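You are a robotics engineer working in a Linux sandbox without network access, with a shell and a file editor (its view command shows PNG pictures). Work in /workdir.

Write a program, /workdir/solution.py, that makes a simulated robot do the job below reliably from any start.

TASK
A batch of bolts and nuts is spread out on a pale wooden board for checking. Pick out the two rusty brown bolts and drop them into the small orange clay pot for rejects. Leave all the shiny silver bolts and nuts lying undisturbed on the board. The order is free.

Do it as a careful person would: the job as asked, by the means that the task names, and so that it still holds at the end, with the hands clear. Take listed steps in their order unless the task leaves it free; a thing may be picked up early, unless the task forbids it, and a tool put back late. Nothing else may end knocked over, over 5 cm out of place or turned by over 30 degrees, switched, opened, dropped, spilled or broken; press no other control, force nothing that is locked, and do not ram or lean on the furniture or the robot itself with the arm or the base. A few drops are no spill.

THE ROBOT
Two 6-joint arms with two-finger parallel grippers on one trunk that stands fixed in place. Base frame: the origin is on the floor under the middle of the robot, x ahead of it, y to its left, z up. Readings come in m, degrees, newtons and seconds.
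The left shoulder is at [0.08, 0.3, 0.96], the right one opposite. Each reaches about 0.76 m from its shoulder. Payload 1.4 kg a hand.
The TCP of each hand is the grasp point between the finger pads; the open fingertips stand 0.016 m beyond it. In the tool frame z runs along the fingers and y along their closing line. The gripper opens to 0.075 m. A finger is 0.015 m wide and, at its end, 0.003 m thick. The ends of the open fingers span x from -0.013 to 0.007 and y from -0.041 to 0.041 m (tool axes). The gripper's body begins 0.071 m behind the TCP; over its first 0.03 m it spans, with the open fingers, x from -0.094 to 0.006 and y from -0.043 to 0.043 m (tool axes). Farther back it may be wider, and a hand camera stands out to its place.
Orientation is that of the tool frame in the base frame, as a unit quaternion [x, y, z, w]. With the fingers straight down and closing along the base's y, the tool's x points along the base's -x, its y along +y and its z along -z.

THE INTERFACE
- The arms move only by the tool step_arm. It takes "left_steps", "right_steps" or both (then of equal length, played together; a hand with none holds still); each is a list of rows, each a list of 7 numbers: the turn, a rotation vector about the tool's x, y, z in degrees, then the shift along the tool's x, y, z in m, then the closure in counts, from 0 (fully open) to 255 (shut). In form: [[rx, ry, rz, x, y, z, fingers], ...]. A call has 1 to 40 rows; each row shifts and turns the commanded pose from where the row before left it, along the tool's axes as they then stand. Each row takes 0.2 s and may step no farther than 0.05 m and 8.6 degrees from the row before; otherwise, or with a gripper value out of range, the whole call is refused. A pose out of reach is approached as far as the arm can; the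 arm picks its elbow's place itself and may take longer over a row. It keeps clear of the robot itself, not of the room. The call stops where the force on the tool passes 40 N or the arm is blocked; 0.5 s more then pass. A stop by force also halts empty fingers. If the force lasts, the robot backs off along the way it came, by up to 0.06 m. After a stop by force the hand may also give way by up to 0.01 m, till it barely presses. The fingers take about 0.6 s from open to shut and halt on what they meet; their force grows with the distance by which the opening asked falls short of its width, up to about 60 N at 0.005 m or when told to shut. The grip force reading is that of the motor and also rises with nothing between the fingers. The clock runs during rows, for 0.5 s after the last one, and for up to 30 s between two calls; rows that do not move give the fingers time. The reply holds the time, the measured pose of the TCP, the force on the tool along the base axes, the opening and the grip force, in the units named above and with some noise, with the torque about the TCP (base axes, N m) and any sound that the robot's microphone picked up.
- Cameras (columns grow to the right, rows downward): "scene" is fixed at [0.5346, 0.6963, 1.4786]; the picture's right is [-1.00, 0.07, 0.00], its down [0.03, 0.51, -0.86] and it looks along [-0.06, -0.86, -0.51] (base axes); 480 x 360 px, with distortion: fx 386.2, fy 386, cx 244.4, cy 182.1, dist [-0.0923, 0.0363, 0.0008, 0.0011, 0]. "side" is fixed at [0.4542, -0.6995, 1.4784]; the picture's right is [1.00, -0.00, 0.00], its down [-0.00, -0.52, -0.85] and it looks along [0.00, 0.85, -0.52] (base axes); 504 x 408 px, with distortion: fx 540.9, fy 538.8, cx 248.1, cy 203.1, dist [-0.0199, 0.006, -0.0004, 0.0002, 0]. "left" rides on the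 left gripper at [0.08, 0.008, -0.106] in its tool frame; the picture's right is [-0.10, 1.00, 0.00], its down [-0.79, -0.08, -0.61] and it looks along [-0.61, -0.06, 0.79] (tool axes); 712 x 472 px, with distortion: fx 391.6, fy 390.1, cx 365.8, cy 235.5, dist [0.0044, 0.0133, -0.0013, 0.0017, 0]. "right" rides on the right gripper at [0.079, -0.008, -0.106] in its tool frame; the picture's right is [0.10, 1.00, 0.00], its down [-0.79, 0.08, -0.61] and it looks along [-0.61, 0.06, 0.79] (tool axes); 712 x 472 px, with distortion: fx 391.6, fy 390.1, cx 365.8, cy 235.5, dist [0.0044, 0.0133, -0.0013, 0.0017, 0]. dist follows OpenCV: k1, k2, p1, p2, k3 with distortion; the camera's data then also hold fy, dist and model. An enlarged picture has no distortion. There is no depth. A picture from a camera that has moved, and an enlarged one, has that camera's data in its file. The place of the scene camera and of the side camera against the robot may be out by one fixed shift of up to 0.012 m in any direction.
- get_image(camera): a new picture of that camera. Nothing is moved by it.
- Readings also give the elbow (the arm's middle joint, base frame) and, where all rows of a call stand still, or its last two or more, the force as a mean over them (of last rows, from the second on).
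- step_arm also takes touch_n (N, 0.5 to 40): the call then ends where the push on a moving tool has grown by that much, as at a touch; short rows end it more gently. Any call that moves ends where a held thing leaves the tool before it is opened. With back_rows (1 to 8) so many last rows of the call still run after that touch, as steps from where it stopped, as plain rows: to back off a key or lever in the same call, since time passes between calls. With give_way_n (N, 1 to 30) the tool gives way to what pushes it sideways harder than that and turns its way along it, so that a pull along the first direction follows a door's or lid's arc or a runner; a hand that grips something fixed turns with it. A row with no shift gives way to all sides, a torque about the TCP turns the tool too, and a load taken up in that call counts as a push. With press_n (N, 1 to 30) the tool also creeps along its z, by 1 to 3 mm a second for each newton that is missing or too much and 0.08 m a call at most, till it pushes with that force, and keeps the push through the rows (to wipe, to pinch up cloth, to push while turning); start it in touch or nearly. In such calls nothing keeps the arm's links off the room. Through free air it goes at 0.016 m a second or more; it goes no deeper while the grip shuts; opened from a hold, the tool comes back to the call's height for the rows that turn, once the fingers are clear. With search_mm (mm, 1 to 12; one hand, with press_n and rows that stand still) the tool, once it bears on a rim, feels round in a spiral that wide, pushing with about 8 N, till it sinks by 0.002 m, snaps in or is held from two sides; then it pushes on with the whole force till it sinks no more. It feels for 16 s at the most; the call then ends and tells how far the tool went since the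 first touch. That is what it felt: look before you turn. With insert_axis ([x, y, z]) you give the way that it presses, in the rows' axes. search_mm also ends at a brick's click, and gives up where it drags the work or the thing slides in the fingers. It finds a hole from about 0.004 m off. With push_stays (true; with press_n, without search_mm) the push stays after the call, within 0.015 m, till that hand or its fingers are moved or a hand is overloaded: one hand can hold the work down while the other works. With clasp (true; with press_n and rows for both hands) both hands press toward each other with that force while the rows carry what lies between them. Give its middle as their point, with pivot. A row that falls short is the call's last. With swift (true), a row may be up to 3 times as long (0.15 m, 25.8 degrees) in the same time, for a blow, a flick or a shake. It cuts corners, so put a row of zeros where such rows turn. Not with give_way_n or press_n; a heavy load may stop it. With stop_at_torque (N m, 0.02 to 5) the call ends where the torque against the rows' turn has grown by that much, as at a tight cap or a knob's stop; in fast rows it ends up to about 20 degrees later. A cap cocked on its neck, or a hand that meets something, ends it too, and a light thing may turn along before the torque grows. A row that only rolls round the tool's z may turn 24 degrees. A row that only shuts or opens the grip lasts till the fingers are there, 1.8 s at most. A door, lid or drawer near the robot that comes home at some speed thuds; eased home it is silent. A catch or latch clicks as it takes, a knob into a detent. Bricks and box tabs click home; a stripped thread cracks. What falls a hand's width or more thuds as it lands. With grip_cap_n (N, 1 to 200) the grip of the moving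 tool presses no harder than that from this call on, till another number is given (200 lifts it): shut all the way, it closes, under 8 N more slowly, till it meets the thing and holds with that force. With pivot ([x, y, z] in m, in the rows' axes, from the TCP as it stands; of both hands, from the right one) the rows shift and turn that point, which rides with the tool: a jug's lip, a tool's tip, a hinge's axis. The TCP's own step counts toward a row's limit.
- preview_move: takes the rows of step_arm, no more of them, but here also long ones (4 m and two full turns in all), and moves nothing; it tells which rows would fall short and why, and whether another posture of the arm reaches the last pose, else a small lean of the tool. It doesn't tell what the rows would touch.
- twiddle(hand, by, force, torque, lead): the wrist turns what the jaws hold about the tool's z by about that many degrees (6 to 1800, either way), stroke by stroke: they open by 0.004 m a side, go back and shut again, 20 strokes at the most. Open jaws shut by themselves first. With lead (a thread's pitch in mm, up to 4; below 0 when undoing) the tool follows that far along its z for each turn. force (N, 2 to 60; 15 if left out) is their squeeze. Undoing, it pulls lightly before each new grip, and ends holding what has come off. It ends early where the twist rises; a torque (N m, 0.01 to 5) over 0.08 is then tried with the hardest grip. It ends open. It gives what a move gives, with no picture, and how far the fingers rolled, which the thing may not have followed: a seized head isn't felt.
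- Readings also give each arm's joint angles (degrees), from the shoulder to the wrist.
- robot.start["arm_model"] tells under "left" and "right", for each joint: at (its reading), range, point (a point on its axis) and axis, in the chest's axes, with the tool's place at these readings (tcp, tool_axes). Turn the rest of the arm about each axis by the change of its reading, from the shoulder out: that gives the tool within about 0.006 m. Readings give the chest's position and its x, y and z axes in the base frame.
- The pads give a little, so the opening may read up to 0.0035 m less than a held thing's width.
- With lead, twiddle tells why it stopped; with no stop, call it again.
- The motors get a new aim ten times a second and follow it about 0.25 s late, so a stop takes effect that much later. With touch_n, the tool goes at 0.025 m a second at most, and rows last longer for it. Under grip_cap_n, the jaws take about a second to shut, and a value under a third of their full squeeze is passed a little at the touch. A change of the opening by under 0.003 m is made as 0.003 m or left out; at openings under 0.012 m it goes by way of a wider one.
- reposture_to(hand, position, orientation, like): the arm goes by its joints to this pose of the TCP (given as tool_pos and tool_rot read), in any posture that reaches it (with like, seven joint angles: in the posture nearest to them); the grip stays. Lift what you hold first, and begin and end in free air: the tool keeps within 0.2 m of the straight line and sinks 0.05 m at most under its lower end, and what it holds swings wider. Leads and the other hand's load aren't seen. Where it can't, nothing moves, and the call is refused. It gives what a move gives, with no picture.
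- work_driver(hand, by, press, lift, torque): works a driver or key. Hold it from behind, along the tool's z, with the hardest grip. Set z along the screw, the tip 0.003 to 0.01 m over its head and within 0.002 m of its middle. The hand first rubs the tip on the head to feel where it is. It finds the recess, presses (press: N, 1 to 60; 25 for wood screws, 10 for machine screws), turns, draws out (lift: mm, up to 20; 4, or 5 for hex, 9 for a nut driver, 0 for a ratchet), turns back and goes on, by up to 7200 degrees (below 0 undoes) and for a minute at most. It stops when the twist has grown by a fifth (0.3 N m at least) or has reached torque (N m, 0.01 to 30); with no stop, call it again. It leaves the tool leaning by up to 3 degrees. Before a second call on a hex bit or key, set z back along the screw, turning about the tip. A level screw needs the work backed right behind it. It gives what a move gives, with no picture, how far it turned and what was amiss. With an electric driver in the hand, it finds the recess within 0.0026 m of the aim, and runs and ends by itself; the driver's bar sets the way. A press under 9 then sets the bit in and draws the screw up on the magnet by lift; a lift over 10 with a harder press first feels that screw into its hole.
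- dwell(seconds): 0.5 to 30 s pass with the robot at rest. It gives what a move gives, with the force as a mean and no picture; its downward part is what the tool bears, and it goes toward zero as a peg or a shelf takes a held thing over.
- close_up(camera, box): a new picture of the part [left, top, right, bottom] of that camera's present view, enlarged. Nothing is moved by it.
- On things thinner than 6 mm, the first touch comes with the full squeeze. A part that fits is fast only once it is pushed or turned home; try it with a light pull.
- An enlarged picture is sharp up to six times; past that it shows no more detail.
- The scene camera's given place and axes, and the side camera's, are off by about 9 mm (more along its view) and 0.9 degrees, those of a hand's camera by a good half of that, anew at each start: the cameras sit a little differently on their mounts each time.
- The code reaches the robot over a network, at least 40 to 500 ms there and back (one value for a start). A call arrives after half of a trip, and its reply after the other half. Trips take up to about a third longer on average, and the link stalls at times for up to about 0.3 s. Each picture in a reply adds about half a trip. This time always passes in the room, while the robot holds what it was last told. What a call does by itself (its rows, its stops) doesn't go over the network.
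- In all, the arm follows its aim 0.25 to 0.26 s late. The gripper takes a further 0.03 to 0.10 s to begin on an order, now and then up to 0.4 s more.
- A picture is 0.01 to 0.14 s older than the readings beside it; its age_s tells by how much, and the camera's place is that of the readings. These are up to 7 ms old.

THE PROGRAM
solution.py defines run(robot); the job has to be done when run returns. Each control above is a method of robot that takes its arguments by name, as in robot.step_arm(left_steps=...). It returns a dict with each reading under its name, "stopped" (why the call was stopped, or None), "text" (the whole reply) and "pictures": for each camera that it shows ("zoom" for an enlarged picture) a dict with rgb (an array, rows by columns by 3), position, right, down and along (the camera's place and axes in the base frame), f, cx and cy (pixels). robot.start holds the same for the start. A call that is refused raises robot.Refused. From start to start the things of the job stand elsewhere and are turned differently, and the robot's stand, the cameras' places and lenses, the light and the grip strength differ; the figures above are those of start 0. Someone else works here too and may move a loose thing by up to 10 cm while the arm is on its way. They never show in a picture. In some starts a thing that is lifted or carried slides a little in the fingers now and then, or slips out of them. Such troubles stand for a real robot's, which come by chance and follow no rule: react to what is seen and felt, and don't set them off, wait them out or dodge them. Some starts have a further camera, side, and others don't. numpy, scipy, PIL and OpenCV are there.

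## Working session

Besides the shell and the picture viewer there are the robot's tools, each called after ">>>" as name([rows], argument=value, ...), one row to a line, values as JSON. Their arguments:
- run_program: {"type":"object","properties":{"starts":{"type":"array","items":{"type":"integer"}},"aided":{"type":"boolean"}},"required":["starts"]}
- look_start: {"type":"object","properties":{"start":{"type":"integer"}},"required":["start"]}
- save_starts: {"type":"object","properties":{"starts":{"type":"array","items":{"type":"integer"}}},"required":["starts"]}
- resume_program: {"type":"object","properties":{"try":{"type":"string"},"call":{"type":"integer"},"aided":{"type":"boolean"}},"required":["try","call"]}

Start 0 reads:
t: 0.0
left_tool_pos: [0.3978, 0.2981, 0.8859]
left_tool_rot: [0.003, 1.0, -0.002, 0.002]
left_contact_force: [0.3, 0.3, 0.2]
left_wrist_torque: [0.03, -0.02, 0.01]
left_grip_width: 0.0749
left_grasp_force: 0.0
left_joint angles: [0.2, 26.7, 0.0, 93.1, 60.0, 89.8, -0.2]
left_elbow: [0.1989, 0.2991, 1.1959]
right_tool_pos: [0.397, -0.3005, 0.8847]
right_tool_rot: [-0.001, 1.0, 0.004, 0.001]
right_contact_force: [-0.3, 0.3, -0.4]
right_wrist_torque: [-0.02, 0.01, -0.02]
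right_grip_width: 0.0749
right_grasp_force: 0.0
right_joint angles: [-0.3, 26.8, 0.0, 93.3, 59.9, 89.6, -0.4]
right_elbow: [0.1991, -0.301, 1.1959]
chest position: [0.0, 0.0, 0.9601]
chest axes: [[1.0, 0.0, 0.0], [0.0, 1.0, 0.0], [0.0, 0.0, 1.0]]
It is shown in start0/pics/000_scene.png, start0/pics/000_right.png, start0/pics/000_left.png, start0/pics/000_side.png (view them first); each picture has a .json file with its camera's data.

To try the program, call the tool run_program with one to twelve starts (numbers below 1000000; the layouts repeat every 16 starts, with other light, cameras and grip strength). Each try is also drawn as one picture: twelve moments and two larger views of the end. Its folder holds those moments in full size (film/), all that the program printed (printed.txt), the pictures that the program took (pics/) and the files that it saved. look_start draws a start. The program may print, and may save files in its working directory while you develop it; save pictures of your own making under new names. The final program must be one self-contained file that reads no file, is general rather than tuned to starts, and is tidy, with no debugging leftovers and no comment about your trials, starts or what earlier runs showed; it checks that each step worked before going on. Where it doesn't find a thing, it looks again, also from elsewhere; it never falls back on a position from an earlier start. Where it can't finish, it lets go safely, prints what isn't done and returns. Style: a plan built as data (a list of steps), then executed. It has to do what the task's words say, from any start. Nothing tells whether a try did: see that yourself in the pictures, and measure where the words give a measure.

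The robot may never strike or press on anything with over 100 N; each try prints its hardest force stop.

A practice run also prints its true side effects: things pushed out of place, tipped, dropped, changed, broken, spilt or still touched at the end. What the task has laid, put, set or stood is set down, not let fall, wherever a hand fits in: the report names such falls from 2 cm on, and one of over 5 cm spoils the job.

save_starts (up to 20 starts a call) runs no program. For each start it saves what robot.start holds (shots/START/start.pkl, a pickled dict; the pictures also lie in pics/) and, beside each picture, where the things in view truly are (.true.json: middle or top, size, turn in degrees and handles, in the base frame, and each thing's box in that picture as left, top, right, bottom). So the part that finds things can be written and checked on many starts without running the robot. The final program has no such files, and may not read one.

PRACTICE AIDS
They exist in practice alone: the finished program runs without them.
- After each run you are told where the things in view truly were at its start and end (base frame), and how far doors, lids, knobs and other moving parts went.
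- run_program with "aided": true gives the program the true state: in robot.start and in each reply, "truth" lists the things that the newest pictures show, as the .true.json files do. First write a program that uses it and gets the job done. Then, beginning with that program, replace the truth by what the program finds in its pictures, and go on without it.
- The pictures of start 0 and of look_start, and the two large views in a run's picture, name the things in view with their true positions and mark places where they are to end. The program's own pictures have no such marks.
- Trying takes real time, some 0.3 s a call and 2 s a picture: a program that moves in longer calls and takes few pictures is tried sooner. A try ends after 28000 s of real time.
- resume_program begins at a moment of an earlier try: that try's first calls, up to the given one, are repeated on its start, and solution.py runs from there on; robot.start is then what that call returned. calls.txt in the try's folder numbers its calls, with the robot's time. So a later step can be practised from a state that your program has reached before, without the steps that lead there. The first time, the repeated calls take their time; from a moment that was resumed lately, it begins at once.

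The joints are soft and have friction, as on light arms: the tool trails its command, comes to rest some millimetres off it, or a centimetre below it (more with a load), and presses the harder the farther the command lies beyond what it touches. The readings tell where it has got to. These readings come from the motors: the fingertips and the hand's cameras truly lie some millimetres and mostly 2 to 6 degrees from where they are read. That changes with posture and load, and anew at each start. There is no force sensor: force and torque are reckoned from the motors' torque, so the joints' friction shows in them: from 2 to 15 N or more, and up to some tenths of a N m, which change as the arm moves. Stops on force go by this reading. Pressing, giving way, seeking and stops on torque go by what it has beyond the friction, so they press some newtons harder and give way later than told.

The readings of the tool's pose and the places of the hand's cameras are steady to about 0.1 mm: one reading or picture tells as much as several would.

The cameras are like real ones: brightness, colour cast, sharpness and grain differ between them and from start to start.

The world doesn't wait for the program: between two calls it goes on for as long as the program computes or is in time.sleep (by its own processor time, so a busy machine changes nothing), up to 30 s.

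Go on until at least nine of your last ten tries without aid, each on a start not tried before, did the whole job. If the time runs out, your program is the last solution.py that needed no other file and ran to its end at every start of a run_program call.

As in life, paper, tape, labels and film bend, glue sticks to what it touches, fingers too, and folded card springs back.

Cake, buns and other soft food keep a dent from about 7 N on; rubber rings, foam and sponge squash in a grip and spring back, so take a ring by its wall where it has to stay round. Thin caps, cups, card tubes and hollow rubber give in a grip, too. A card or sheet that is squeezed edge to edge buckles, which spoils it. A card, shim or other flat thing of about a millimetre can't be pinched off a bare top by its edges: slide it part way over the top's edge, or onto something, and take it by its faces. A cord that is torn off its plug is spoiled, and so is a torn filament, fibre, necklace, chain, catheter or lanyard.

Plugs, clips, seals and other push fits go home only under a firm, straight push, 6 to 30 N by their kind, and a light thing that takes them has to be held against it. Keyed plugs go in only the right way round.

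```bash
cd /workdir; ls -laR . | head -50; cat start0/pics/*.json; nproc; free -g; python3 -c "import cv2, scipy, numpy; print(cv2.__version__, scipy.__version__, numpy.__version__)"; python3 --version; pip list 2>/dev/null
```

```text
.:
total 16
drwxr-xr-x  4 agent agent 4096 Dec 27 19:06 .
drwxr-xr-x 22 root  root  4096 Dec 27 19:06 ..
drwxr-xr-x  2 agent agent 4096 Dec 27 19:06 pics
drwxr-xr-x  3 agent agent 4096 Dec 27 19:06 start0

./pics:
total 8
drwxr-xr-x 2 agent agent 4096 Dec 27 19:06 .
drwxr-xr-x 4 agent agent 4096 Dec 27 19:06 ..

./start0:
total 12
drwxr-xr-x 3 agent agent 4096 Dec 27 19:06 .
drwxr-xr-x 4 agent agent 4096 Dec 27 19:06 ..
drwxr-xr-x 2 agent agent 4096 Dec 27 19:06 pics

./start0/pics:
total 1520
drwxr-xr-x 2 agent agent   4096 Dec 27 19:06 .
drwxr-xr-x 3 agent agent   4096 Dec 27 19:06 ..
-rw-r--r-- 1 agent agent    276 Jan  1  1970 000_left.json
-rw-r--r-- 1 agent agent 468353 Jan  1  1970 000_left.png
-rw-r--r-- 1 agent agent    274 Jan  1  1970 000_right.json
-rw-r--r-- 1 agent agent 386096 Jan  1  1970 000_right.png
-rw-r--r-- 1 agent agent    276 Jan  1  1970 000_scene.json
-rw-r--r-- 1 agent agent 318644 Jan  1  1970 000_scene.png
-rw-r--r-- 1 agent agent    274 Jan  1  1970 000_side.json
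-rw-r--r-- 1 agent agent 351477 Jan  1  1970 000_side.png
{"position": [0.3182, 0.3066, 0.992], "right": [0.105, 0.9945, -0.0035], "down": [0.7841, -0.0806, 0.6154], "along": [0.6117, -0.0673, -0.7882], "f": 391.6, "cx": 365.8, "cy": 235.5, "fy": 390.1, "dist": [0.0044, 0.0133, -0.0013, 0.0017, 0], "model": "radial", "age_s": 0.078}{"position": [0.3177, -0.3101, 0.99], "right": [-0.0991, 0.995, 0.0081], "down": [0.7868, 0.0734, 0.6128], "along": [0.6092, 0.0671, -0.7902], "f": 391.6, "cx": 365.8, "cy": 235.5, "fy": 390.1, "dist": [0.0044, 0.0133, -0.0013, 0.0017, 0], "model": "radial", "age_s": 0.075}{"position": [0.5346, 0.6963, 1.4786], "right": [-0.9977, 0.0673, 0.0], "down": [0.0344, 0.5104, -0.8593], "along": [-0.0578, -0.8573, -0.5115], "f": 386.2, "cx": 244.4, "cy": 182.1, "fy": 386.0, "dist": [-0.0923, 0.0363, 0.0008, 0.0011, 0], "model": "radial", "age_s": 0.089}{"position": [0.4542, -0.6995, 1.4784], "right": [1.0, -0.0011, 0.0], "down": [-0.0006, -0.5209, -0.8536], "along": [0.0009, 0.8536, -0.5209], "f": 540.9, "cx": 248.1, "cy": 203.1, "fy": 538.8, "dist": [-0.0199, 0.006, -0.0004, 0.0002, 0], "model": "radial", "age_s": 0.093}2
               total        used        free      shared  buff/cache   available
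Mem:               3           0           3           0           0           3
Swap:              0           0           0
4.12.0 1.16.1 2.3.5
Python 3.13.15
```

View /workdir/start0/pics/000_scene.png

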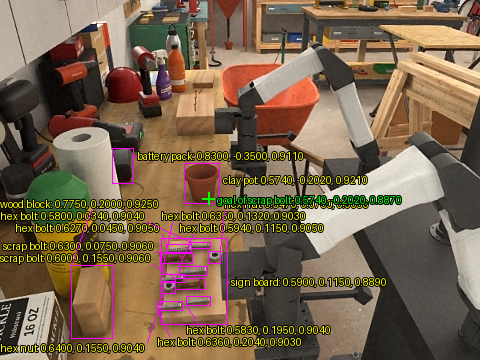

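View /workdir/start0/pics/000_right.png

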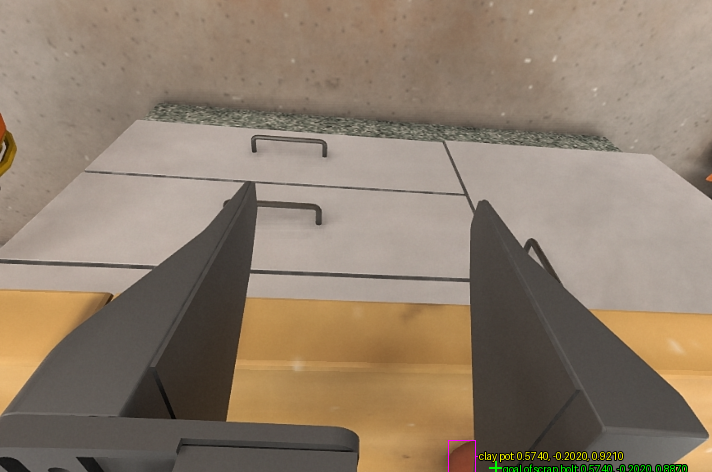

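View /workdir/start0/pics/000_left.png

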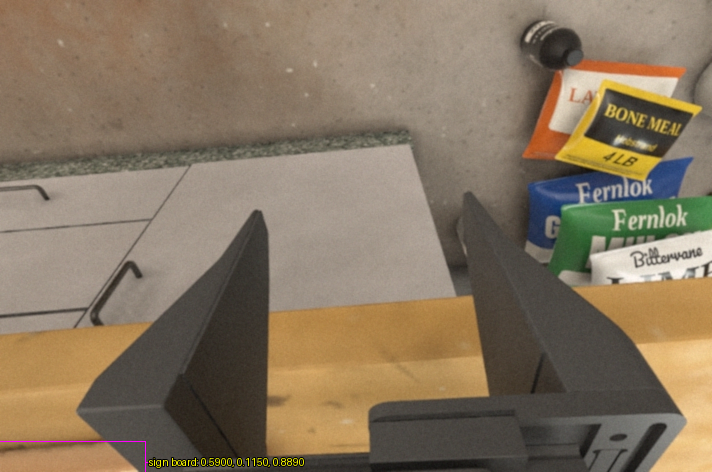

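View /workdir/start0/pics/000_side.png

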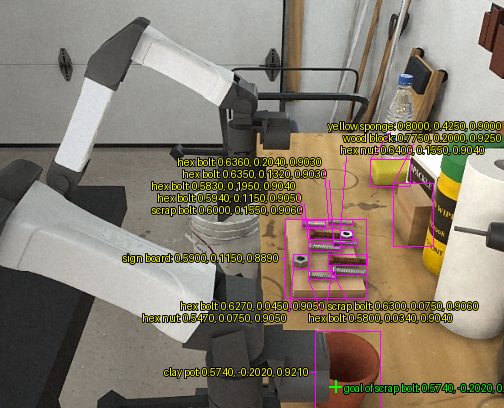

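>>> save_starts(starts=[0,1,2,3,4,5,6,7,8,9,10,11,12,13,14,15])

```text
shots/0: start.pkl, pics/000_scene.true.json, pics/000_right.true.json, pics/000_left.true.json, pics/000_side.true.json
shots/1: start.pkl, pics/000_scene.true.json, pics/000_right.true.json, pics/000_left.true.json, pics/000_side.true.json
shots/2: start.pkl, pics/000_scene.true.json, pics/000_right.true.json, pics/000_left.true.json, pics/000_side.true.json
shots/3: start.pkl, pics/000_scene.true.json, pics/000_right.true.json, pics/000_left.true.json, pics/000_side.true.json
shots/4: start.pkl, pics/000_scene.true.json, pics/000_right.true.json, pics/000_left.true.json, pics/000_side.true.json
shots/5: start.pkl, pics/000_scene.true.json, pics/000_right.true.json, pics/000_left.true.json, pics/000_side.true.json
shots/6: start.pkl, pics/000_scene.true.json, pics/000_right.true.json, pics/000_left.true.json, pics/000_side.true.json
shots/7: start.pkl, pics/000_scene.true.json, pics/000_right.true.json, pics/000_left.true.json, pics/000_side.true.json
shots/8: start.pkl, pics/000_scene.true.json, pics/000_right.true.json, pics/000_left.true.json, pics/000_side.true.json
shots/9: start.pkl, pics/000_scene.true.json, pics/000_right.true.json, pics/000_left.true.json, pics/000_side.true.json
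shots/10: start.pkl, pics/000_scene.true.json, pics/000_right.true.json, pics/000_left.true.json, pics/000_side.true.json
shots/11: start.pkl, pics/000_scene.true.json, pics/000_right.true.json, pics/000_left.true.json, pics/000_side.true.json
shots/12: start.pkl, pics/000_scene.true.json, pics/000_right.true.json, pics/000_left.true.json, pics/000_side.true.json
shots/13: start.pkl, pics/000_scene.true.json, pics/000_right.true.json, pics/000_left.true.json, pics/000_side.true.json
shots/14: start.pkl, pics/000_scene.true.json, pics/000_right.true.json, pics/000_left.true.json, pics/000_side.true.json
shots/15: start.pkl, pics/000_scene.true.json, pics/000_right.true.json, pics/000_left.true.json, pics/000_side.true.json
```

```bash
cd /workdir; ls shots/0 shots/0/pics; cat shots/0/pics/000_scene.true.json; echo; python3 -c "
import pickle
d=pickle.load(open('shots/0/start.pkl','rb'))
for k,v in d.items():
    if k=='pictures':
        for c,p in v.items(): print(c,{a:(b if a!='rgb' else b.shape) for a,b in p.items()})
    else: print(k,':',v)
"
```

```text
shots/0:
pics
start.pkl

shots/0/pics:
000_left.json
000_left.png
000_left.true.json
000_right.json
000_right.png
000_right.true.json
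000_scene.json
000_scene.png
000_scene.true.json
000_side.json
000_side.png
000_side.true.json
{"time_s": 0.0, "things": [{"name": "scrap bolt", "centre": [0.6, 0.155, 0.906], "size": [0.058, 0.018, 0.021], "yaw": 0.0, "tilt": 5, "foot_top_z": [0.894, 0.919], "box": [175, 278, 204, 289]}, {"name": "clay pot", "centre": [0.574, -0.202, 0.921], "size": [0.09, 0.09, 0.082], "yaw": 37.0, "tilt": 0, "foot_top_z": [0.88, 0.962], "box": [184, 163, 219, 203]}, {"name": "scrap bolt", "centre": [0.63, 0.075, 0.906], "size": [0.068, 0.018, 0.021], "yaw": 0.0, "tilt": 5, "foot_top_z": [0.892, 0.919], "box": [160, 252, 192, 263]}, {"name": "hex bolt", "centre": [0.594, 0.115, 0.905], "size": [0.056, 0.015, 0.017], "yaw": 0.0, "tilt": 4, "foot_top_z": [0.894, 0.916], "box": [179, 266, 207, 275]}, {"name": "hex bolt", "centre": [0.583, 0.195, 0.904], "size": [0.045, 0.012, 0.014], "yaw": 0.0, "tilt": 4, "foot_top_z": [0.895, 0.912], "box": [186, 296, 210, 305]}, {"name": "hex bolt", "centre": [0.627, 0.045, 0.905], "size": [0.056, 0.015, 0.017], "yaw": -1.0, "tilt": 5, "foot_top_z": [0.894, 0.916], "box": [166, 244, 191, 253]}, {"name": "hex bolt", "centre": [0.635, 0.132, 0.903], "size": [0.045, 0.012, 0.014], "yaw": 0.0, "tilt": 5, "foot_top_z": [0.894, 0.912], "box": [161, 274, 184, 282]}, {"name": "hex bolt", "centre": [0.636, 0.204, 0.903], "size": [0.045, 0.012, 0.014], "yaw": 0.0, "tilt": 5, "foot_top_z": [0.894, 0.912], "box": [157, 301, 182, 310]}, {"name": "hex bolt", "centre": [0.58, 0.034, 0.904], "size": [0.045, 0.012, 0.014], "yaw": -3.0, "tilt": 4, "foot_top_z": [0.895, 0.912], "box": [191, 242, 210, 248]}, {"name": "hex nut", "centre": [0.64, 0.155, 0.904], "size": [0.02, 0.02, 0.012], "yaw": 0.0, "tilt": 0, "foot_top_z": [0.898, 0.91], "box": [163, 281, 175, 293]}, {"name":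 "hex nut", "centre": [0.547, 0.075, 0.905], "size": [0.022, 0.022, 0.013], "yaw": 0.0, "tilt": 0, "foot_top_z": [0.898, 0.911], "box": [208, 251, 220, 263]}, {"name": "sign board", "centre": [0.59, 0.115, 0.889], "size": [0.22, 0.12, 0.018], "yaw": 90.0, "tilt": 0, "foot_top_z": [0.88, 0.898], "box": [161, 238, 227, 324]}, {"name": "wood block", "centre": [0.775, 0.2, 0.925], "size": [0.09, 0.04, 0.09], "yaw": -85.0, "tilt": 0, "foot_top_z": [0.88, 0.97], "box": [71, 265, 112, 338]}, {"name": "yellow sponge", "centre": [0.8, 0.425, 0.9], "corners": [[0.852, 0.458, 0.907], [0.748, 0.457, 0.904], [0.748, 0.393, 0.904], [0.852, 0.392, 0.907]], "top_z": 0.92}, {"name": "battery pack", "centre": [0.83, -0.35, 0.911], "size": [0.076, 0.116, 0.062], "yaw": 8.0, "tilt": 0, "foot_top_z": [0.88, 0.942], "box": [112, 148, 133, 183]}]}
stopped : None
text : t: 0.0
left_tool_pos: [0.3978, 0.2981, 0.8859]
left_tool_rot: [0.003, 1.0, -0.002, 0.002]
left_contact_force: [0.3, 0.3, 0.2]
left_wrist_torque: [0.03, -0.02, 0.01]
left_grip_width: 0.0749
left_grasp_force: 0.0
left_joint angles: [0.2, 26.7, 0.0, 93.1, 60.0, 89.8, -0.2]
left_elbow: [0.1989, 0.2991, 1.1959]
right_tool_pos: [0.397, -0.3005, 0.8847]
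right_tool_rot: [-0.001, 1.0, 0.004, 0.001]
right_contact_force: [-0.3, 0.3, -0.4]
right_wrist_torque: [-0.02, 0.01, -0.02]
right_grip_width: 0.0749
right_grasp_force: 0.0
right_joint angles: [-0.3, 26.8, 0.0, 93.3, 59.9, 89.6, -0.4]
right_elbow: [0.1991, -0.301, 1.1959]
chest position: [0.0, 0.0, 0.9601]
chest axes: [[1.0, 0.0, 0.0], [0.0, 1.0, 0.0], [0.0, 0.0, 1.0]]
t : 0.0
left_tool_pos : [0.3978, 0.2981, 0.8859]
left_tool_rot : [0.003, 1.0, -0.002, 0.002]
left_contact_force : [0.3, 0.3, 0.2]
left_wrist_torque : [0.03, -0.02, 0.01]
left_grip_width : 0.0749
left_grasp_force : 0.0
left_joint angles : [0.2, 26.7, 0.0, 93.1, 60.0, 89.8, -0.2]
left_elbow : [0.1989, 0.2991, 1.1959]
right_tool_pos : [0.397, -0.3005, 0.8847]
right_tool_rot : [-0.001, 1.0, 0.004, 0.001]
right_contact_force : [-0.3, 0.3, -0.4]
right_wrist_torque : [-0.02, 0.01, -0.02]
right_grip_width : 0.0749
right_grasp_force : 0.0
right_joint angles : [-0.3, 26.8, 0.0, 93.3, 59.9, 89.6, -0.4]
right_elbow : [0.1991, -0.301, 1.1959]
chest position : [0.0, 0.0, 0.9601]
chest axes : [[1.0, 0.0, 0.0], [0.0, 1.0, 0.0], [0.0, 0.0, 1.0]]
scene {'position': array([0.5346, 0.6963, 1.4786]), 'right': array([-0.9977,  0.0673,  0.    ]), 'down': array([ 0.0344,  0.5104, -0.8593]), 'along': array([-0.0578, -0.8573, -0.5115]), 'f': 386.2, 'cx': 244.4, 'cy': 182.1, 'fy': 386.0, 'dist': array([-0.0923,  0.0363,  0.0008,  0.0011,  0.    ]), 'model': 'radial', 'age_s': 0.089, 'rgb': (360, 480, 3)}
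right {'position': array([ 0.3177, -0.3101,  0.99  ]), 'right': array([-0.0991,  0.995 ,  0.0081]), 'down': array([0.7868, 0.0734, 0.6128]), 'along': array([ 0.6092,  0.0671, -0.7902]), 'f': 391.6, 'cx': 365.8, 'cy': 235.5, 'fy': 390.1, 'dist': array([ 0.0044,  0.0133, -0.0013,  0.0017,  0.    ]), 'model': 'radial', 'age_s': 0.075, 'rgb': (472, 712, 3)}
left {'position': array([0.3182, 0.3066, 0.992 ]), 'right': array([ 0.105 ,  0.9945, -0.0035]), 'down': array([ 0.7841, -0.0806,  0.6154]), 'along': array([ 0.6117, -0.0673, -0.7882]), 'f': 391.6, 'cx': 365.8, 'cy': 235.5, 'fy': 390.1, 'dist': array([ 0.0044,  0.0133, -0.0013,  0.0017,  0.    ]), 'model': 'radial', 'age_s': 0.078, 'rgb': (472, 712, 3)}
side {'position': array([ 0.4542, -0.6995,  1.4784]), 'right': array([ 1.    , -0.0011,  0.    ]), 'down': array([-6.000e-04, -5.209e-01, -8.536e-01]), 'along': array([ 0.0009,  0.8536, -0.5209]), 'f': 540.9, 'cx': 248.1, 'cy': 203.1, 'fy': 538.8, 'dist': array([-0.0199,  0.006 , -0.0004,  0.0002,  0.    ]), 'model': 'radial', 'age_s': 0.093, 'rgb': (408, 504, 3)}
arm_model : {'left': {'at': [0.24, 26.68, 0.0, 93.12, 59.95, 89.76, -0.19], 'range': [[-148.0, 173.0], [-88.0, 118.0], [0.0, 0.0], [2.0, 175.0], [-88.0, 88.0], [2.0, 178.0], [-118.0, 118.0]], 'point': [[0.06, 0.3, -0.0409], [0.08, 0.2999, 0.0], [0.08, 0.2999, 0.0], [0.1985, 0.2994, 0.2359], [0.4409, 0.2984, 0.1662], [0.4808, 0.2982, 0.0924], [0.4414, 0.2982, 0.0569]], 'axis': [[0.0, 0.0, -1.0], [0.0043, 1.0, 0.0], [0.0, 0.0, 0.0], [0.0043, 1.0, 0.0], [0.0043, 1.0, 0.0], [1.0, -0.0043, 0.0042], [-0.0042, 0.0042, 1.0]], 'slides': [False, False, False, False, False, False, False], 'tcp': [0.398, 0.298, -0.0743], 'tool_axes': [[-1.0, 0.0075, -0.0043], [0.0075, 1.0, -0.0041], [0.0042, -0.0042, -1.0]]}, 'right': {'at':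 [-0.26, 26.75, 0.0, 93.3, 59.88, 89.56, -0.36], 'range': [[-148.0, 173.0], [-88.0, 118.0], [0.0, 0.0], [2.0, 175.0], [-88.0, 88.0], [2.0, 178.0], [-118.0, 118.0]], 'point': [[0.06, -0.3, -0.0409], [0.08, -0.3001, 0.0], [0.08, -0.3001, 0.0], [0.1988, -0.3006, 0.2357], [0.4409, -0.3017, 0.165], [0.4805, -0.3019, 0.091], [0.4411, -0.3015, 0.0557]], 'axis': [[0.0, 0.0, 1.0], [0.0046, 1.0, 0.0], [0.0, 0.0, 0.0], [0.0046, 1.0, 0.0], [0.0046, 1.0, 0.0], [-1.0, 0.0046, -0.0011], [0.0012, 0.0077, -1.0]], 'slides': [False, False, False, False, False, False, False], 'tcp': [0.3972, -0.3005, -0.0754], 'tool_axes': [[-1.0, -0.0017, -0.0012], [-0.0017, 1.0, 0.0077], [0.0012, 0.0077, -1.0]]}}
```

```bash
cd /workdir; python3 -c "
import pickle,json,glob
for s in range(16):
    d=pickle.load(open(f'shots/{s}/start.pkl','rb'))
    print('---',s,d['left_tool_pos'],d['right_tool_pos'],d['chest position'] if 'chest position' in d else None)
    for c,p in d['pictures'].items(): print('  ',c,p['rgb'].shape,p['position'],p['along'],p['f'])
    seen={}
    for f in glob.glob(f'shots/{s}/pics/*.true.json'):
        t=json.load(open(f))
        t=t if isinstance(t,list) else t.get('things',t)
        for o in t:
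            seen[(o['name'],str(o.get('middle',o.get('top'))))]=o
    for k in sorted(seen): print('    ',{a:b for a,b in seen[k].items() if a!='box'})
" | head -150
```

```text
--- 0 [0.3978, 0.2981, 0.8859] [0.397, -0.3005, 0.8847] [0.0, 0.0, 0.9601]
   scene (360, 480, 3) [0.5346 0.6963 1.4786] [-0.0578 -0.8573 -0.5115] 386.2
   right (472, 712, 3) [ 0.3177 -0.3101  0.99  ] [ 0.6092  0.0671 -0.7902] 391.6
   left (472, 712, 3) [0.3182 0.3066 0.992 ] [ 0.6117 -0.0673 -0.7882] 391.6
   side (408, 504, 3) [ 0.4542 -0.6995  1.4784] [ 0.0009  0.8536 -0.5209] 540.9
     {'name': 'battery pack', 'centre': [0.83, -0.35, 0.911], 'size': [0.076, 0.116, 0.062], 'yaw': 8.0, 'tilt': 0, 'foot_top_z': [0.88, 0.942]}
     {'name': 'clay pot', 'centre': [0.574, -0.202, 0.921], 'size': [0.09, 0.09, 0.082], 'yaw': 37.0, 'tilt': 0, 'foot_top_z': [0.88, 0.962]}
     {'name': 'hex bolt', 'centre': [0.58, 0.034, 0.904], 'size': [0.045, 0.012, 0.014], 'yaw': -3.0, 'tilt': 4, 'foot_top_z': [0.895, 0.912]}
     {'name': 'hex nut', 'centre': [0.547, 0.075, 0.905], 'size': [0.022, 0.022, 0.013], 'yaw': 0.0, 'tilt': 0, 'foot_top_z': [0.898, 0.911]}
     {'name': 'scrap bolt', 'centre': [0.63, 0.075, 0.906], 'size': [0.068, 0.018, 0.021], 'yaw': 0.0, 'tilt': 5, 'foot_top_z': [0.892, 0.919]}
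     {'name': 'sign board', 'centre': [0.59, 0.115, 0.889], 'size': [0.22, 0.12, 0.018], 'yaw': 90.0, 'tilt': 0, 'foot_top_z': [0.88, 0.898]}
     {'name': 'wood block', 'centre': [0.775, 0.2, 0.925], 'size': [0.09, 0.04, 0.09], 'yaw': -85.0, 'tilt': 0, 'foot_top_z': [0.88, 0.97]}
     {'name': 'yellow sponge', 'centre': [0.8, 0.425, 0.9], 'corners': [[0.852, 0.458, 0.907], [0.748, 0.457, 0.904], [0.748, 0.393, 0.904], [0.852, 0.392, 0.907]], 'top_z': 0.92}
--- 1 [0.3974, 0.3019, 0.8852] [0.3977, -0.3011, 0.8842] [-0.0001, -0.0, 0.96]
   scene (360, 480, 3) [ 0.2734 -0.5223  1.6778] [ 0.2693  0.5112 -0.8162] 420.2
   right (472, 712, 3) [ 0.3207 -0.3085  0.9867] [ 0.6118  0.0624 -0.7886] 391.6
   left (472, 712, 3) [0.3177 0.3096 0.992 ] [ 0.6118 -0.0574 -0.7889] 391.6
   side (408, 504, 3) [0.4918 0.5403 1.6815] [-0.0067 -0.7462 -0.6656] 540.9
     {'name': 'battery pack', 'centre': [0.83, -0.35, 0.911], 'size': [0.076, 0.116, 0.062], 'yaw': 8.0, 'tilt': 0, 'foot_top_z': [0.88, 0.942]}
     {'name': 'clay pot', 'centre': [0.56, -0.275, 0.921], 'size': [0.09, 0.09, 0.082], 'yaw': 94.0, 'tilt': 0, 'foot_top_z': [0.88, 0.962]}
     {'name': 'deck screw', 'centre': [0.6, -0.67, 0.981], 'moves': 'slides', 'axis': [0.0, 0.0, -1.0], 'now': 0.0, 'shut_open': [0.0, 0.027]}
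     {'name': 'hex bolt', 'centre': [0.58, -0.121, 0.904], 'size': [0.045, 0.012, 0.014], 'yaw': -3.0, 'tilt': 4, 'foot_top_z': [0.895, 0.912]}
     {'name': 'hex nut', 'centre': [0.547, -0.08, 0.905], 'size': [0.022, 0.022, 0.013], 'yaw': 0.0, 'tilt': 0, 'foot_top_z': [0.898, 0.911]}
     {'name': 'scrap bolt', 'centre': [0.63, -0.08, 0.906], 'size': [0.068, 0.018, 0.021], 'yaw': 0.0, 'tilt': 5, 'foot_top_z': [0.892, 0.919]}
     {'name': 'sign board', 'centre': [0.59, -0.04, 0.889], 'size': [0.22, 0.12, 0.018], 'yaw': 90.0, 'tilt': 0, 'foot_top_z': [0.88, 0.898]}
     {'name': 'wood block', 'centre': [0.775, 0.2, 0.925], 'size': [0.09, 0.04, 0.09], 'yaw': -85.0, 'tilt': 0, 'foot_top_z': [0.88, 0.97]}
     {'name': 'yellow sponge', 'centre': [0.8, 0.425, 0.9], 'corners': [[0.852, 0.458, 0.907], [0.748, 0.457, 0.904], [0.748, 0.393, 0.904], [0.852, 0.392, 0.907]], 'top_z': 0.92}
--- 2 [0.3987, 0.3028, 0.8858] [0.3978, -0.3029, 0.8845] [0.0001, -0.0, 0.96]
   scene (360, 480, 3) [ 0.1092 -0.4847  1.7757] [ 0.4529  0.3534 -0.8186] 439.9
   right (472, 712, 3) [ 0.3173 -0.3108  0.9897] [ 0.6121  0.0519 -0.789 ] 391.6
   left (472, 712, 3) [0.3183 0.3098 0.9922] [ 0.6148 -0.057  -0.7866] 391.6
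   side (408, 504, 3) [0.5039 0.4244 1.8031] [-0.0231 -0.667  -0.7447] 523.0
     {'name': 'battery pack', 'centre': [0.83, -0.3, 0.911], 'size': [0.076, 0.116, 0.062], 'yaw': 8.0, 'tilt': 0, 'foot_top_z': [0.88, 0.942]}
     {'name': 'clay pot', 'centre': [0.583, -0.429, 0.921], 'size': [0.09, 0.09, 0.082], 'yaw': 60.0, 'tilt': 0, 'foot_top_z': [0.88, 0.962]}
     {'name': 'deck screw', 'centre': [0.6, -0.62, 0.981], 'moves': 'slides', 'axis': [0.0, 0.0, -1.0], 'now': 0.0, 'shut_open': [0.0, 0.027]}
     {'name': 'hex bolt', 'centre': [0.58, -0.169, 0.904], 'size': [0.045, 0.012, 0.014], 'yaw': -3.0, 'tilt': 4, 'foot_top_z': [0.895, 0.912]}
     {'name': 'hex nut', 'centre': [0.547, -0.128, 0.905], 'size': [0.022, 0.022, 0.013], 'yaw': 0.0, 'tilt': 0, 'foot_top_z': [0.898, 0.911]}
     {'name': 'scrap bolt', 'centre': [0.63, -0.128, 0.906], 'size': [0.068, 0.018, 0.021], 'yaw': 0.0, 'tilt': 5, 'foot_top_z': [0.892, 0.919]}
     {'name': 'sign board', 'centre': [0.59, -0.088, 0.889], 'size': [0.22, 0.12, 0.018], 'yaw': 90.0, 'tilt': 0, 'foot_top_z': [0.88, 0.898]}
     {'name': 'wood block', 'centre': [0.775, 0.25, 0.925], 'size': [0.09, 0.04, 0.09], 'yaw': -85.0, 'tilt': 0, 'foot_top_z': [0.88, 0.97]}
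     {'name': 'yellow sponge', 'centre': [0.8, 0.475, 0.9], 'corners': [[0.852, 0.508, 0.907], [0.748, 0.507, 0.904], [0.748, 0.443, 0.904], [0.852, 0.442, 0.907]], 'top_z': 0.92}
--- 3 [0.3968, 0.2982, 0.8853] [0.3973, -0.3023, 0.8842] [0.0001, 0.0, 0.9601]
   scene (360, 480, 3) [0.1062 0.3329 1.6856] [ 0.5602 -0.4587 -0.6898] 439.9
   right (472, 712, 3) [ 0.3182 -0.3094  0.9896] [ 0.6107  0.054  -0.79  ] 391.6
   left (472, 712, 3) [0.3175 0.3076 0.9922] [ 0.6091 -0.0713 -0.7899] 391.6
   side (408, 504, 3) [ 0.6861 -0.7     1.5219] [-0.1455  0.8289 -0.5401] 540.9
     {'name': 'clay pot', 'centre': [0.69, -0.092, 0.921], 'size': [0.09, 0.09, 0.082], 'yaw': -25.0, 'tilt': 0, 'foot_top_z': [0.88, 0.962]}
     {'name': 'hex bolt', 'centre': [0.63, 0.031, 0.904], 'size': [0.045, 0.012, 0.014], 'yaw': -3.0, 'tilt': 4, 'foot_top_z': [0.895, 0.912]}
     {'name': 'hex nut', 'centre': [0.597, 0.072, 0.905], 'size': [0.022, 0.022, 0.013], 'yaw': 0.0, 'tilt': 0, 'foot_top_z': [0.898, 0.911]}
     {'name': 'scrap bolt', 'centre': [0.68, 0.072, 0.906], 'size': [0.068, 0.018, 0.021], 'yaw': 0.0, 'tilt': 5, 'foot_top_z': [0.892, 0.919]}
     {'name': 'sign board', 'centre': [0.64, 0.112, 0.889], 'size': [0.22, 0.12, 0.018], 'yaw': 90.0, 'tilt': 0, 'foot_top_z': [0.88, 0.898]}
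     {'name': 'wood block', 'centre': [0.825, 0.25, 0.925], 'size': [0.09, 0.04, 0.09], 'yaw': -85.0, 'tilt': 0, 'foot_top_z': [0.88, 0.97]}
--- 4 [0.3988, 0.3015, 0.8854] [0.3979, -0.3, 0.8845] [-0.0001, -0.0002, 0.9601]
   scene (360, 480, 3) [0.5736 0.6038 1.6266] [-0.1069 -0.8052 -0.5833] 424.9
   right (472, 712, 3) [ 0.3178 -0.3095  0.99  ] [ 0.6118  0.0656 -0.7884] 391.6
   left (472, 712, 3) [0.3185 0.3088 0.9915] [ 0.6169 -0.0566 -0.785 ] 391.6
   side (408, 504, 3) [ 0.7204 -0.7708  1.5801] [-0.2927  0.6722 -0.6801] 505.1
     {'name': 'battery pack', 'centre': [0.83, -0.35, 0.911], 'size': [0.076, 0.116, 0.062], 'yaw': 8.0, 'tilt': 0, 'foot_top_z': [0.88, 0.942]}
     {'name': 'clay pot', 'centre': [0.615, -0.407, 0.921], 'size': [0.09, 0.09, 0.082], 'yaw': 107.0, 'tilt': 0, 'foot_top_z': [0.88, 0.962]}
     {'name': 'hex bolt', 'centre': [0.58, -0.128, 0.904], 'size': [0.045, 0.012, 0.014], 'yaw': -3.0, 'tilt': 4, 'foot_top_z': [0.895, 0.912]}
     {'name': 'hex nut', 'centre': [0.547, -0.087, 0.905], 'size': [0.022, 0.022, 0.013], 'yaw': 0.0, 'tilt': 0, 'foot_top_z': [0.898, 0.911]}
     {'name': 'scrap bolt', 'centre': [0.63, -0.087, 0.906], 'size': [0.068, 0.018, 0.021], 'yaw': 0.0, 'tilt': 5, 'foot_top_z': [0.892, 0.919]}
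     {'name': 'sign board', 'centre': [0.59, -0.047, 0.889], 'size': [0.22, 0.12, 0.018], 'yaw': 90.0, 'tilt': 0, 'foot_top_z': [0.88, 0.898]}
     {'name': 'wood block', 'centre': [0.775, 0.2, 0.925], 'size': [0.09, 0.04, 0.09], 'yaw': -85.0, 'tilt': 0, 'foot_top_z': [0.88, 0.97]}
     {'name': 'yellow sponge', 'centre': [0.8, 0.425, 0.9], 'corners': [[0.852, 0.458, 0.907], [0.748, 0.457, 0.904], [0.748, 0.393, 0.904], [0.852, 0.392, 0.907]], 'top_z': 0.92}
--- 5 [0.3947, 0.3027, 0.8885] [0.3985, -0.297, 0.8841] [-0.0, -0.0001, 0.9601]
   scene (360, 480, 3) [ 0.3847 -0.5585  1.6571] [ 0.1787  0.5951 -0.7835] 367.3
   right (472, 712, 3) [ 0.3176 -0.3057  0.9892] [ 0.6141  0.0697 -0.7861] 391.6
   left (472, 712, 3) [0.3157 0.3099 0.9959] [ 0.6032 -0.0567 -0.7956] 391.6
   side (408, 504, 3) [0.2837 0.4412 1.725 ] [ 0.3003 -0.6117 -0.7319] 526.6
     {'name': 'clay pot', 'centre': [0.608, -0.235, 0.921], 'size': [0.09, 0.09, 0.082], 'yaw': 147.0, 'tilt': 0, 'foot_top_z': [0.88, 0.962]}
     {'name': 'hex bolt', 'centre': [0.63, -0.004, 0.904], 'size': [0.045, 0.012, 0.014], 'yaw': -3.0, 'tilt': 4, 'foot_top_z': [0.895, 0.912]}
     {'name': 'hex nut', 'centre': [0.597, 0.037, 0.905], 'size': [0.022, 0.022, 0.013], 'yaw': 0.0, 'tilt': 0, 'foot_top_z': [0.898, 0.911]}
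     {'name': 'scrap bolt', 'centre': [0.68, 0.037, 0.906], 'size': [0.068, 0.018, 0.021], 'yaw': 0.0, 'tilt': 5, 'foot_top_z': [0.892, 0.919]}
     {'name': 'sign board', 'centre': [0.64, 0.077, 0.889], 'size': [0.22, 0.12, 0.018], 'yaw': 90.0, 'tilt': 0, 'foot_top_z': [0.88, 0.898]}
     {'name': 'wood block', 'centre': [0.825, 0.2, 0.925], 'size': [0.09, 0.04, 0.09], 'yaw': -85.0, 'tilt': 0, 'foot_top_z': [0.88, 0.97]}
--- 6 [0.3949, 0.2992, 0.889] [0.3962, -0.2982, 0.8841] [0.0002, 0.0001, 0.96]
   scene (360, 480, 3) [ 0.6791 -0.5086  1.7091] [-0.2317  0.6288 -0.7422] 439.9
   right (472, 712, 3) [ 0.3178 -0.3068  0.9898] [ 0.606   0.0701 -0.7924] 391.6
   left (472, 712, 3) [0.3164 0.3076 0.9969] [ 0.6017 -0.0629 -0.7962] 391.6
   side (408, 504, 3) [0.5908 0.5467 1.7075] [-0.0746 -0.5865 -0.8065] 417.9
     {'name': 'clay pot', 'centre': [0.588, -0.09, 0.921], 'size': [0.09, 0.09, 0.082], 'yaw': -179.0, 'tilt': 0, 'foot_top_z': [0.88, 0.962]}
     {'name': 'hex bolt', 'centre': [0.63, 0.141, 0.904], 'size': [0.045, 0.012, 0.014], 'yaw': -3.0, 'tilt': 4, 'foot_top_z': [0.895, 0.912]}
     {'name': 'hex nut', 'centre': [0.597, 0.182, 0.905], 'size': [0.022, 0.022, 0.013], 'yaw': 0.0, 'tilt': 0, 'foot_top_z': [0.898, 0.911]}
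     {'name': 'scrap bolt', 'centre': [0.68, 0.182, 0.906], 'size': [0.068, 0.018, 0.021], 'yaw': 0.0, 'tilt': 5, 'foot_top_z': [0.892, 0.919]}
     {'name': 'sign board', 'centre': [0.64, 0.222, 0.889], 'size': [0.22, 0.12, 0.018], 'yaw': 90.0, 'tilt': 0, 'foot_top_z': [0.88, 0.898]}
     {'name': 'wood block', 'centre': [0.825, 0.25, 0.925], 'size': [0.09, 0.04, 0.09], 'yaw': -85.0, 'tilt': 0, 'foot_top_z': [0.88, 0.97]}
--- 7 [0.3976, 0.3007, 0.8856] [0.3944, -0.3005, 0.885] [-0.0, 0.0, 0.9599]
   scene (360, 480, 3) [ 0.7041 -0.6356  1.5842] [-0.3076  0.6446 -0.6998] 439.9
   right (472, 712, 3) [ 0.3154 -0.3085  0.9912] [ 0.6002  0.065  -0.7972] 391.6
   left (472, 712, 3) [0.3175 0.3093 0.9922] [ 0.6104 -0.0669 -0.7893] 391.6
   side (408, 504, 3) [0.13   0.4098 1.6774] [ 0.4387 -0.6118 -0.6582] 540.9
     {'name': 'clay pot', 'centre': [0.589, -0.281, 0.921], 'size': [0.09, 0.09, 0.082], 'yaw': -106.0, 'tilt': 0, 'foot_top_z': [0.88, 0.962]}
     {'name': 'deck screw', 'centre': [0.6, -0.65, 0.981], 'moves': 'slides', 'axis': [0.0, 0.0, -1.0], 'now': 0.0, 'shut_open': [0.0, 0.027]}
     {'name': 'hex bolt', 'centre': [0.58, -0.055, 0.904], 'size': [0.045, 0.012, 0.014], 'yaw': -3.0, 'tilt': 4, 'foot_top_z': [0.895, 0.912]}
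     {'name': 'hex nut', 'centre': [0.547, -0.014, 0.905], 'size': [0.022, 0.022, 0.013], 'yaw': 0.0, 'tilt': 0, 'foot_top_z': [0.898, 0.911]}
     {'name': 'scrap bolt', 'centre': [0.63, -0.014, 0.906], 'size': [0.068, 0.018, 0.021], 'yaw': 0.0, 'tilt': 5, 'foot_top_z': [0.892, 0.919]}
     {'name': 'screw board', 'centre': [0.6, -0.65, 0.918], 'size': [0.26, 0.14, 0.076], 'yaw': -90.0, 'tilt': 0, 'foot_top_z': [0.88, 0.956]}
     {'name': 'sign board', 'centre': [0.59, 0.026, 0.889], 'size': [0.22, 0.12, 0.018], 'yaw': 90.0, 'tilt': 0, 'foot_top_z': [0.88, 0.898]}
     {'name': 'wood block', 'centre': [0.775, 0.3, 0.925], 'size': [0.09, 0.04, 0.09], 'yaw': -85.0, 'tilt': 0, 'foot_top_z': [0.88, 0.97]}
--- 8 [0.3983, 0.2987, 0.8855] [0.3961, -0.3014, 0.8842] [-0.0, -0.0002, 0.96]
   scene (360, 480, 3) [0.167  0.4087 1.7011] [ 0.376  -0.5728 -0.7284] 416.4
   right (472, 712, 3) [ 0.3164 -0.309   0.9901] [ 0.6055  0.0612 -0.7935] 391.6
   left (472, 712, 3) [0.3207 0.3074 0.9881] [ 0.6124 -0.0682 -0.7877] 391.6
   side (408, 504, 3) [ 0.5743 -0.4963  1.6991] [-0.1946  0.5541 -0.8094] 540.9
     {'name': 'battery pack', 'centre': [0.83, -0.25, 0.911], 'size': [0.076, 0.116, 0.062], 'yaw': 8.0, 'tilt': 0, 'foot_top_z': [0.88, 0.942]}
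     {'name': 'clay pot', 'centre': [0.569, -0.208, 0.921], 'size': [0.09, 0.09, 0.082], 'yaw': 103.0, 'tilt': 0, 'foot_top_z': [0.88, 0.962]}
     {'name': 'hex bolt', 'centre': [0.533, 0.019, 0.904], 'size': [0.045, 0.012, 0.014], 'yaw': -3.0, 'tilt': 4, 'foot_top_z': [0.895, 0.912]}
     {'name': 'hex nut', 'centre': [0.5, 0.06, 0.905], 'size': [0.022, 0.022, 0.013], 'yaw': 0.0, 'tilt': 0, 'foot_top_z': [0.898, 0.911]}
     {'name': 'scrap bolt', 'centre': [0.583, 0.06, 0.906], 'size': [0.068, 0.018, 0.021], 'yaw': 0.0, 'tilt': 5, 'foot_top_z': [0.892, 0.919]}
     {'name': 'screw board', 'centre': [0.6, -0.65, 0.918], 'size': [0.26, 0.14, 0.076], 'yaw': -90.0, 'tilt': 0, 'foot_top_z': [0.88, 0.956]}
     {'name': 'sign board', 'centre': [0.543, 0.1, 0.889], 'size': [0.22, 0.12, 0.018], 'yaw': 90.0, 'tilt': 0, 'foot_top_z': [0.88, 0.898]}
     {'name': 'wood block', 'centre': [0.775, 0.3, 0.925], 'size': [0.09, 0.04, 0.09], 'yaw': -85.0, 'tilt': 0, 'foot_top_z': [0.88, 0.97]}
--- 9 [0.398, 0.3019, 0.8854] [0.3975, -0.3012, 0.8839] [0.0001, 0.0, 0.9599]
   scene (360, 480, 3) [0.7121 0.6132 1.705 ] [-0.2201 -0.5628 -0.7968] 329.4
   right (472, 712, 3) [ 0.3174 -0.3082  0.9896] [ 0.6091  0.0567 -0.791 ] 391.6
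   left (472, 712, 3) [0.3178 0.3088 0.9916] [ 0.6128 -0.0554 -0.7882] 391.6
   side (408, 504, 3) [ 0.3262 -0.7551  1.961 ] [ 0.1705  0.7006 -0.6929] 540.9
     {'name': 'clay pot', 'centre': [0.624, -0.01, 0.921], 'size': [0.09, 0.09, 0.082], 'yaw': 36.0, 'tilt': 0, 'foot_top_z': [0.88, 0.962]}
     {'name': 'hex bolt', 'centre': [0.63, 0.212, 0.904], 'size': [0.045, 0.012, 0.014], 'yaw': -3.0, 'tilt': 4, 'foot_top_z': [0.895, 0.912]}
     {'name': 'hex nut', 'centre': [0.597, 0.253, 0.905], 'size': [0.022, 0.022, 0.013], 'yaw': 0.0, 'tilt': 0, 'foot_top_z': [0.898, 0.911]}
     {'name': 'scrap bolt', 'centre': [0.68, 0.253, 0.906], 'size': [0.068, 0.018, 0.021], 'yaw': 0.0, 'tilt': 5, 'foot_top_z': [0.892, 0.919]}
     {'name': 'screw board', 'centre': [0.65, -0.65, 0.918], 'size': [0.26, 0.14, 0.076], 'yaw': -90.0, 'tilt': 0, 'foot_top_z': [0.88, 0.956]}
     {'name': 'sign board', 'centre': [0.64, 0.293, 0.889], 'size': [0.22, 0.12, 0.018], 'yaw': 90.0, 'tilt': 0, 'foot_top_z': [0.88, 0.898]}
     {'name': 'wood block', 'centre': [0.825, 0.3, 0.925], 'size': [0.09, 0.04, 0.09], 'yaw': -85.0, 'tilt': 0, 'foot_top_z': [0.88, 0.97]}
--- 10 [0.3941, 0.299, 0.8883] [0.3971, -0.3, 0.8845] [-0.0, -0.0002, 0.9599]
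   scene (360, 480, 3) [ 0.5231 -0.558   1.6781] [-0.0249  0.7432 -0.6686] 439.9
   right (472, 712, 3) [ 0.3178 -0.3084  0.9897] [ 0.6086  0.0581 -0.7913] 391.6
   left (472, 712, 3) [0.3165 0.3072 0.996 ] [ 0.5993 -0.0638 -0.798 ] 391.6
   side (408, 504, 3) [0.515  0.6433 1.6756] [-0.0243 -0.6357 -0.7715] 423.8
     {'name': 'battery pack', 'centre': [0.83, -0.25, 0.911], 'size': [0.076, 0.116, 0.062], 'yaw': 8.0, 'tilt': 0, 'foot_top_z': [0.88, 0.942]}
     {'name': 'clay pot', 'centre': [0.621, -0.023, 0.921], 'size': [0.09, 0.09, 0.082], 'yaw': -105.0, 'tilt': 0, 'foot_top_z': [0.88, 0.962]}
     {'name': 'hex bolt', 'centre': [0.58, 0.206, 0.904], 'size': [0.045, 0.012, 0.014], 'yaw': -3.0, 'tilt': 4, 'foot_top_z': [0.895, 0.912]}
     {'name': 'hex nut', 'centre': [0.547, 0.247, 0.905], 'size': [0.022, 0.022, 0.013], 'yaw': 0.0, 'tilt': 0, 'foot_top_z': [0.898, 0.911]}
     {'name': 'scrap bolt', 'centre': [0.63, 0.247, 0.906], 'size': [0.068, 0.018, 0.021], 'yaw': 0.0, 'tilt': 5, 'foot_top_z': [0.892, 0.919]}
     {'name': 'screw board', 'centre': [0.6, -0.65, 0.918], 'size': [0.26, 0.14, 0.076], 'yaw': -90.0, 'tilt': 0, 'foot_top_z': [0.88, 0.956]}
     {'name': 'sign board', 'centre': [0.59, 0.287, 0.889], 'size': [0.22, 0.12, 0.018], 'yaw': 90.0, 'tilt': 0, 'foot_top_z': [0.88, 0.898]}
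     {'name': 'wood block', 'centre': [0.775, 0.3, 0.925], 'size': [0.09, 0.04, 0.09], 'yaw': -85.0, 'tilt': 0, 'foot_top_z': [0.88, 0.97]}
--- 11 [0.3984, 0.2997, 0.886] [0.3979, -0.2997, 0.8841] [0.0, -0.0, 0.96]
   scene (360, 480, 3) [ 0.4506 -1.0265  1.7634] [ 0.0242  0.7538 -0.6567] 439.9
   right (472, 712, 3) [ 0.3177 -0.3084  0.9896] [ 0.6101  0.0595 -0.7901] 391.6
   left (472, 712, 3) [0.3184 0.3077 0.9922] [ 0.6138 -0.0629 -0.787 ] 391.6
   side (408, 504, 3) [0.2651 0.6026 1.5647] [ 0.2141 -0.7391 -0.6387] 357.9
     {'name': 'battery pack', 'centre': [0.83, -0.3, 0.911], 'size': [0.076, 0.116, 0.062], 'yaw': 8.0, 'tilt': 0, 'foot_top_z': [0.88, 0.942]}
     {'name': 'clay pot', 'centre': [0.575, -0.337, 0.921], 'size': [0.09, 0.09, 0.082], 'yaw': 21.0, 'tilt': 0, 'foot_top_z': [0.88, 0.962]}
     {'name': 'deck screw', 'centre': [0.6, -0.62, 0.981], 'moves': 'slides', 'axis': [0.0, 0.0, -1.0], 'now': 0.0, 'shut_open': [0.0, 0.027]}
     {'name': 'hex bolt', 'centre': [0.58, -0.218, 0.904], 'size': [0.045, 0.012, 0.014], 'yaw': -3.0, 'tilt': 4, 'foot_top_z': [0.895, 0.912]}
     {'name': 'hex nut', 'centre': [0.547, -0.177, 0.905], 'size': [0.022, 0.022, 0.013], 'yaw': 0.0, 'tilt': 0, 'foot_top_z': [0.898, 0.911]}
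     {'name': 'scrap bolt', 'centre': [0.63, -0.177, 0.906], 'size': [0.068, 0.018, 0.021], 'yaw': 0.0, 'tilt': 5, 'foot_top_z': [0.892, 0.919]}
     {'name': 'sign board', 'centre': [0.59, -0.137, 0.889], 'size': [0.22, 0.12, 0.018], 'yaw': 90.0, 'tilt': 0, 'foot_top_z': [0.88, 0.898]}
```

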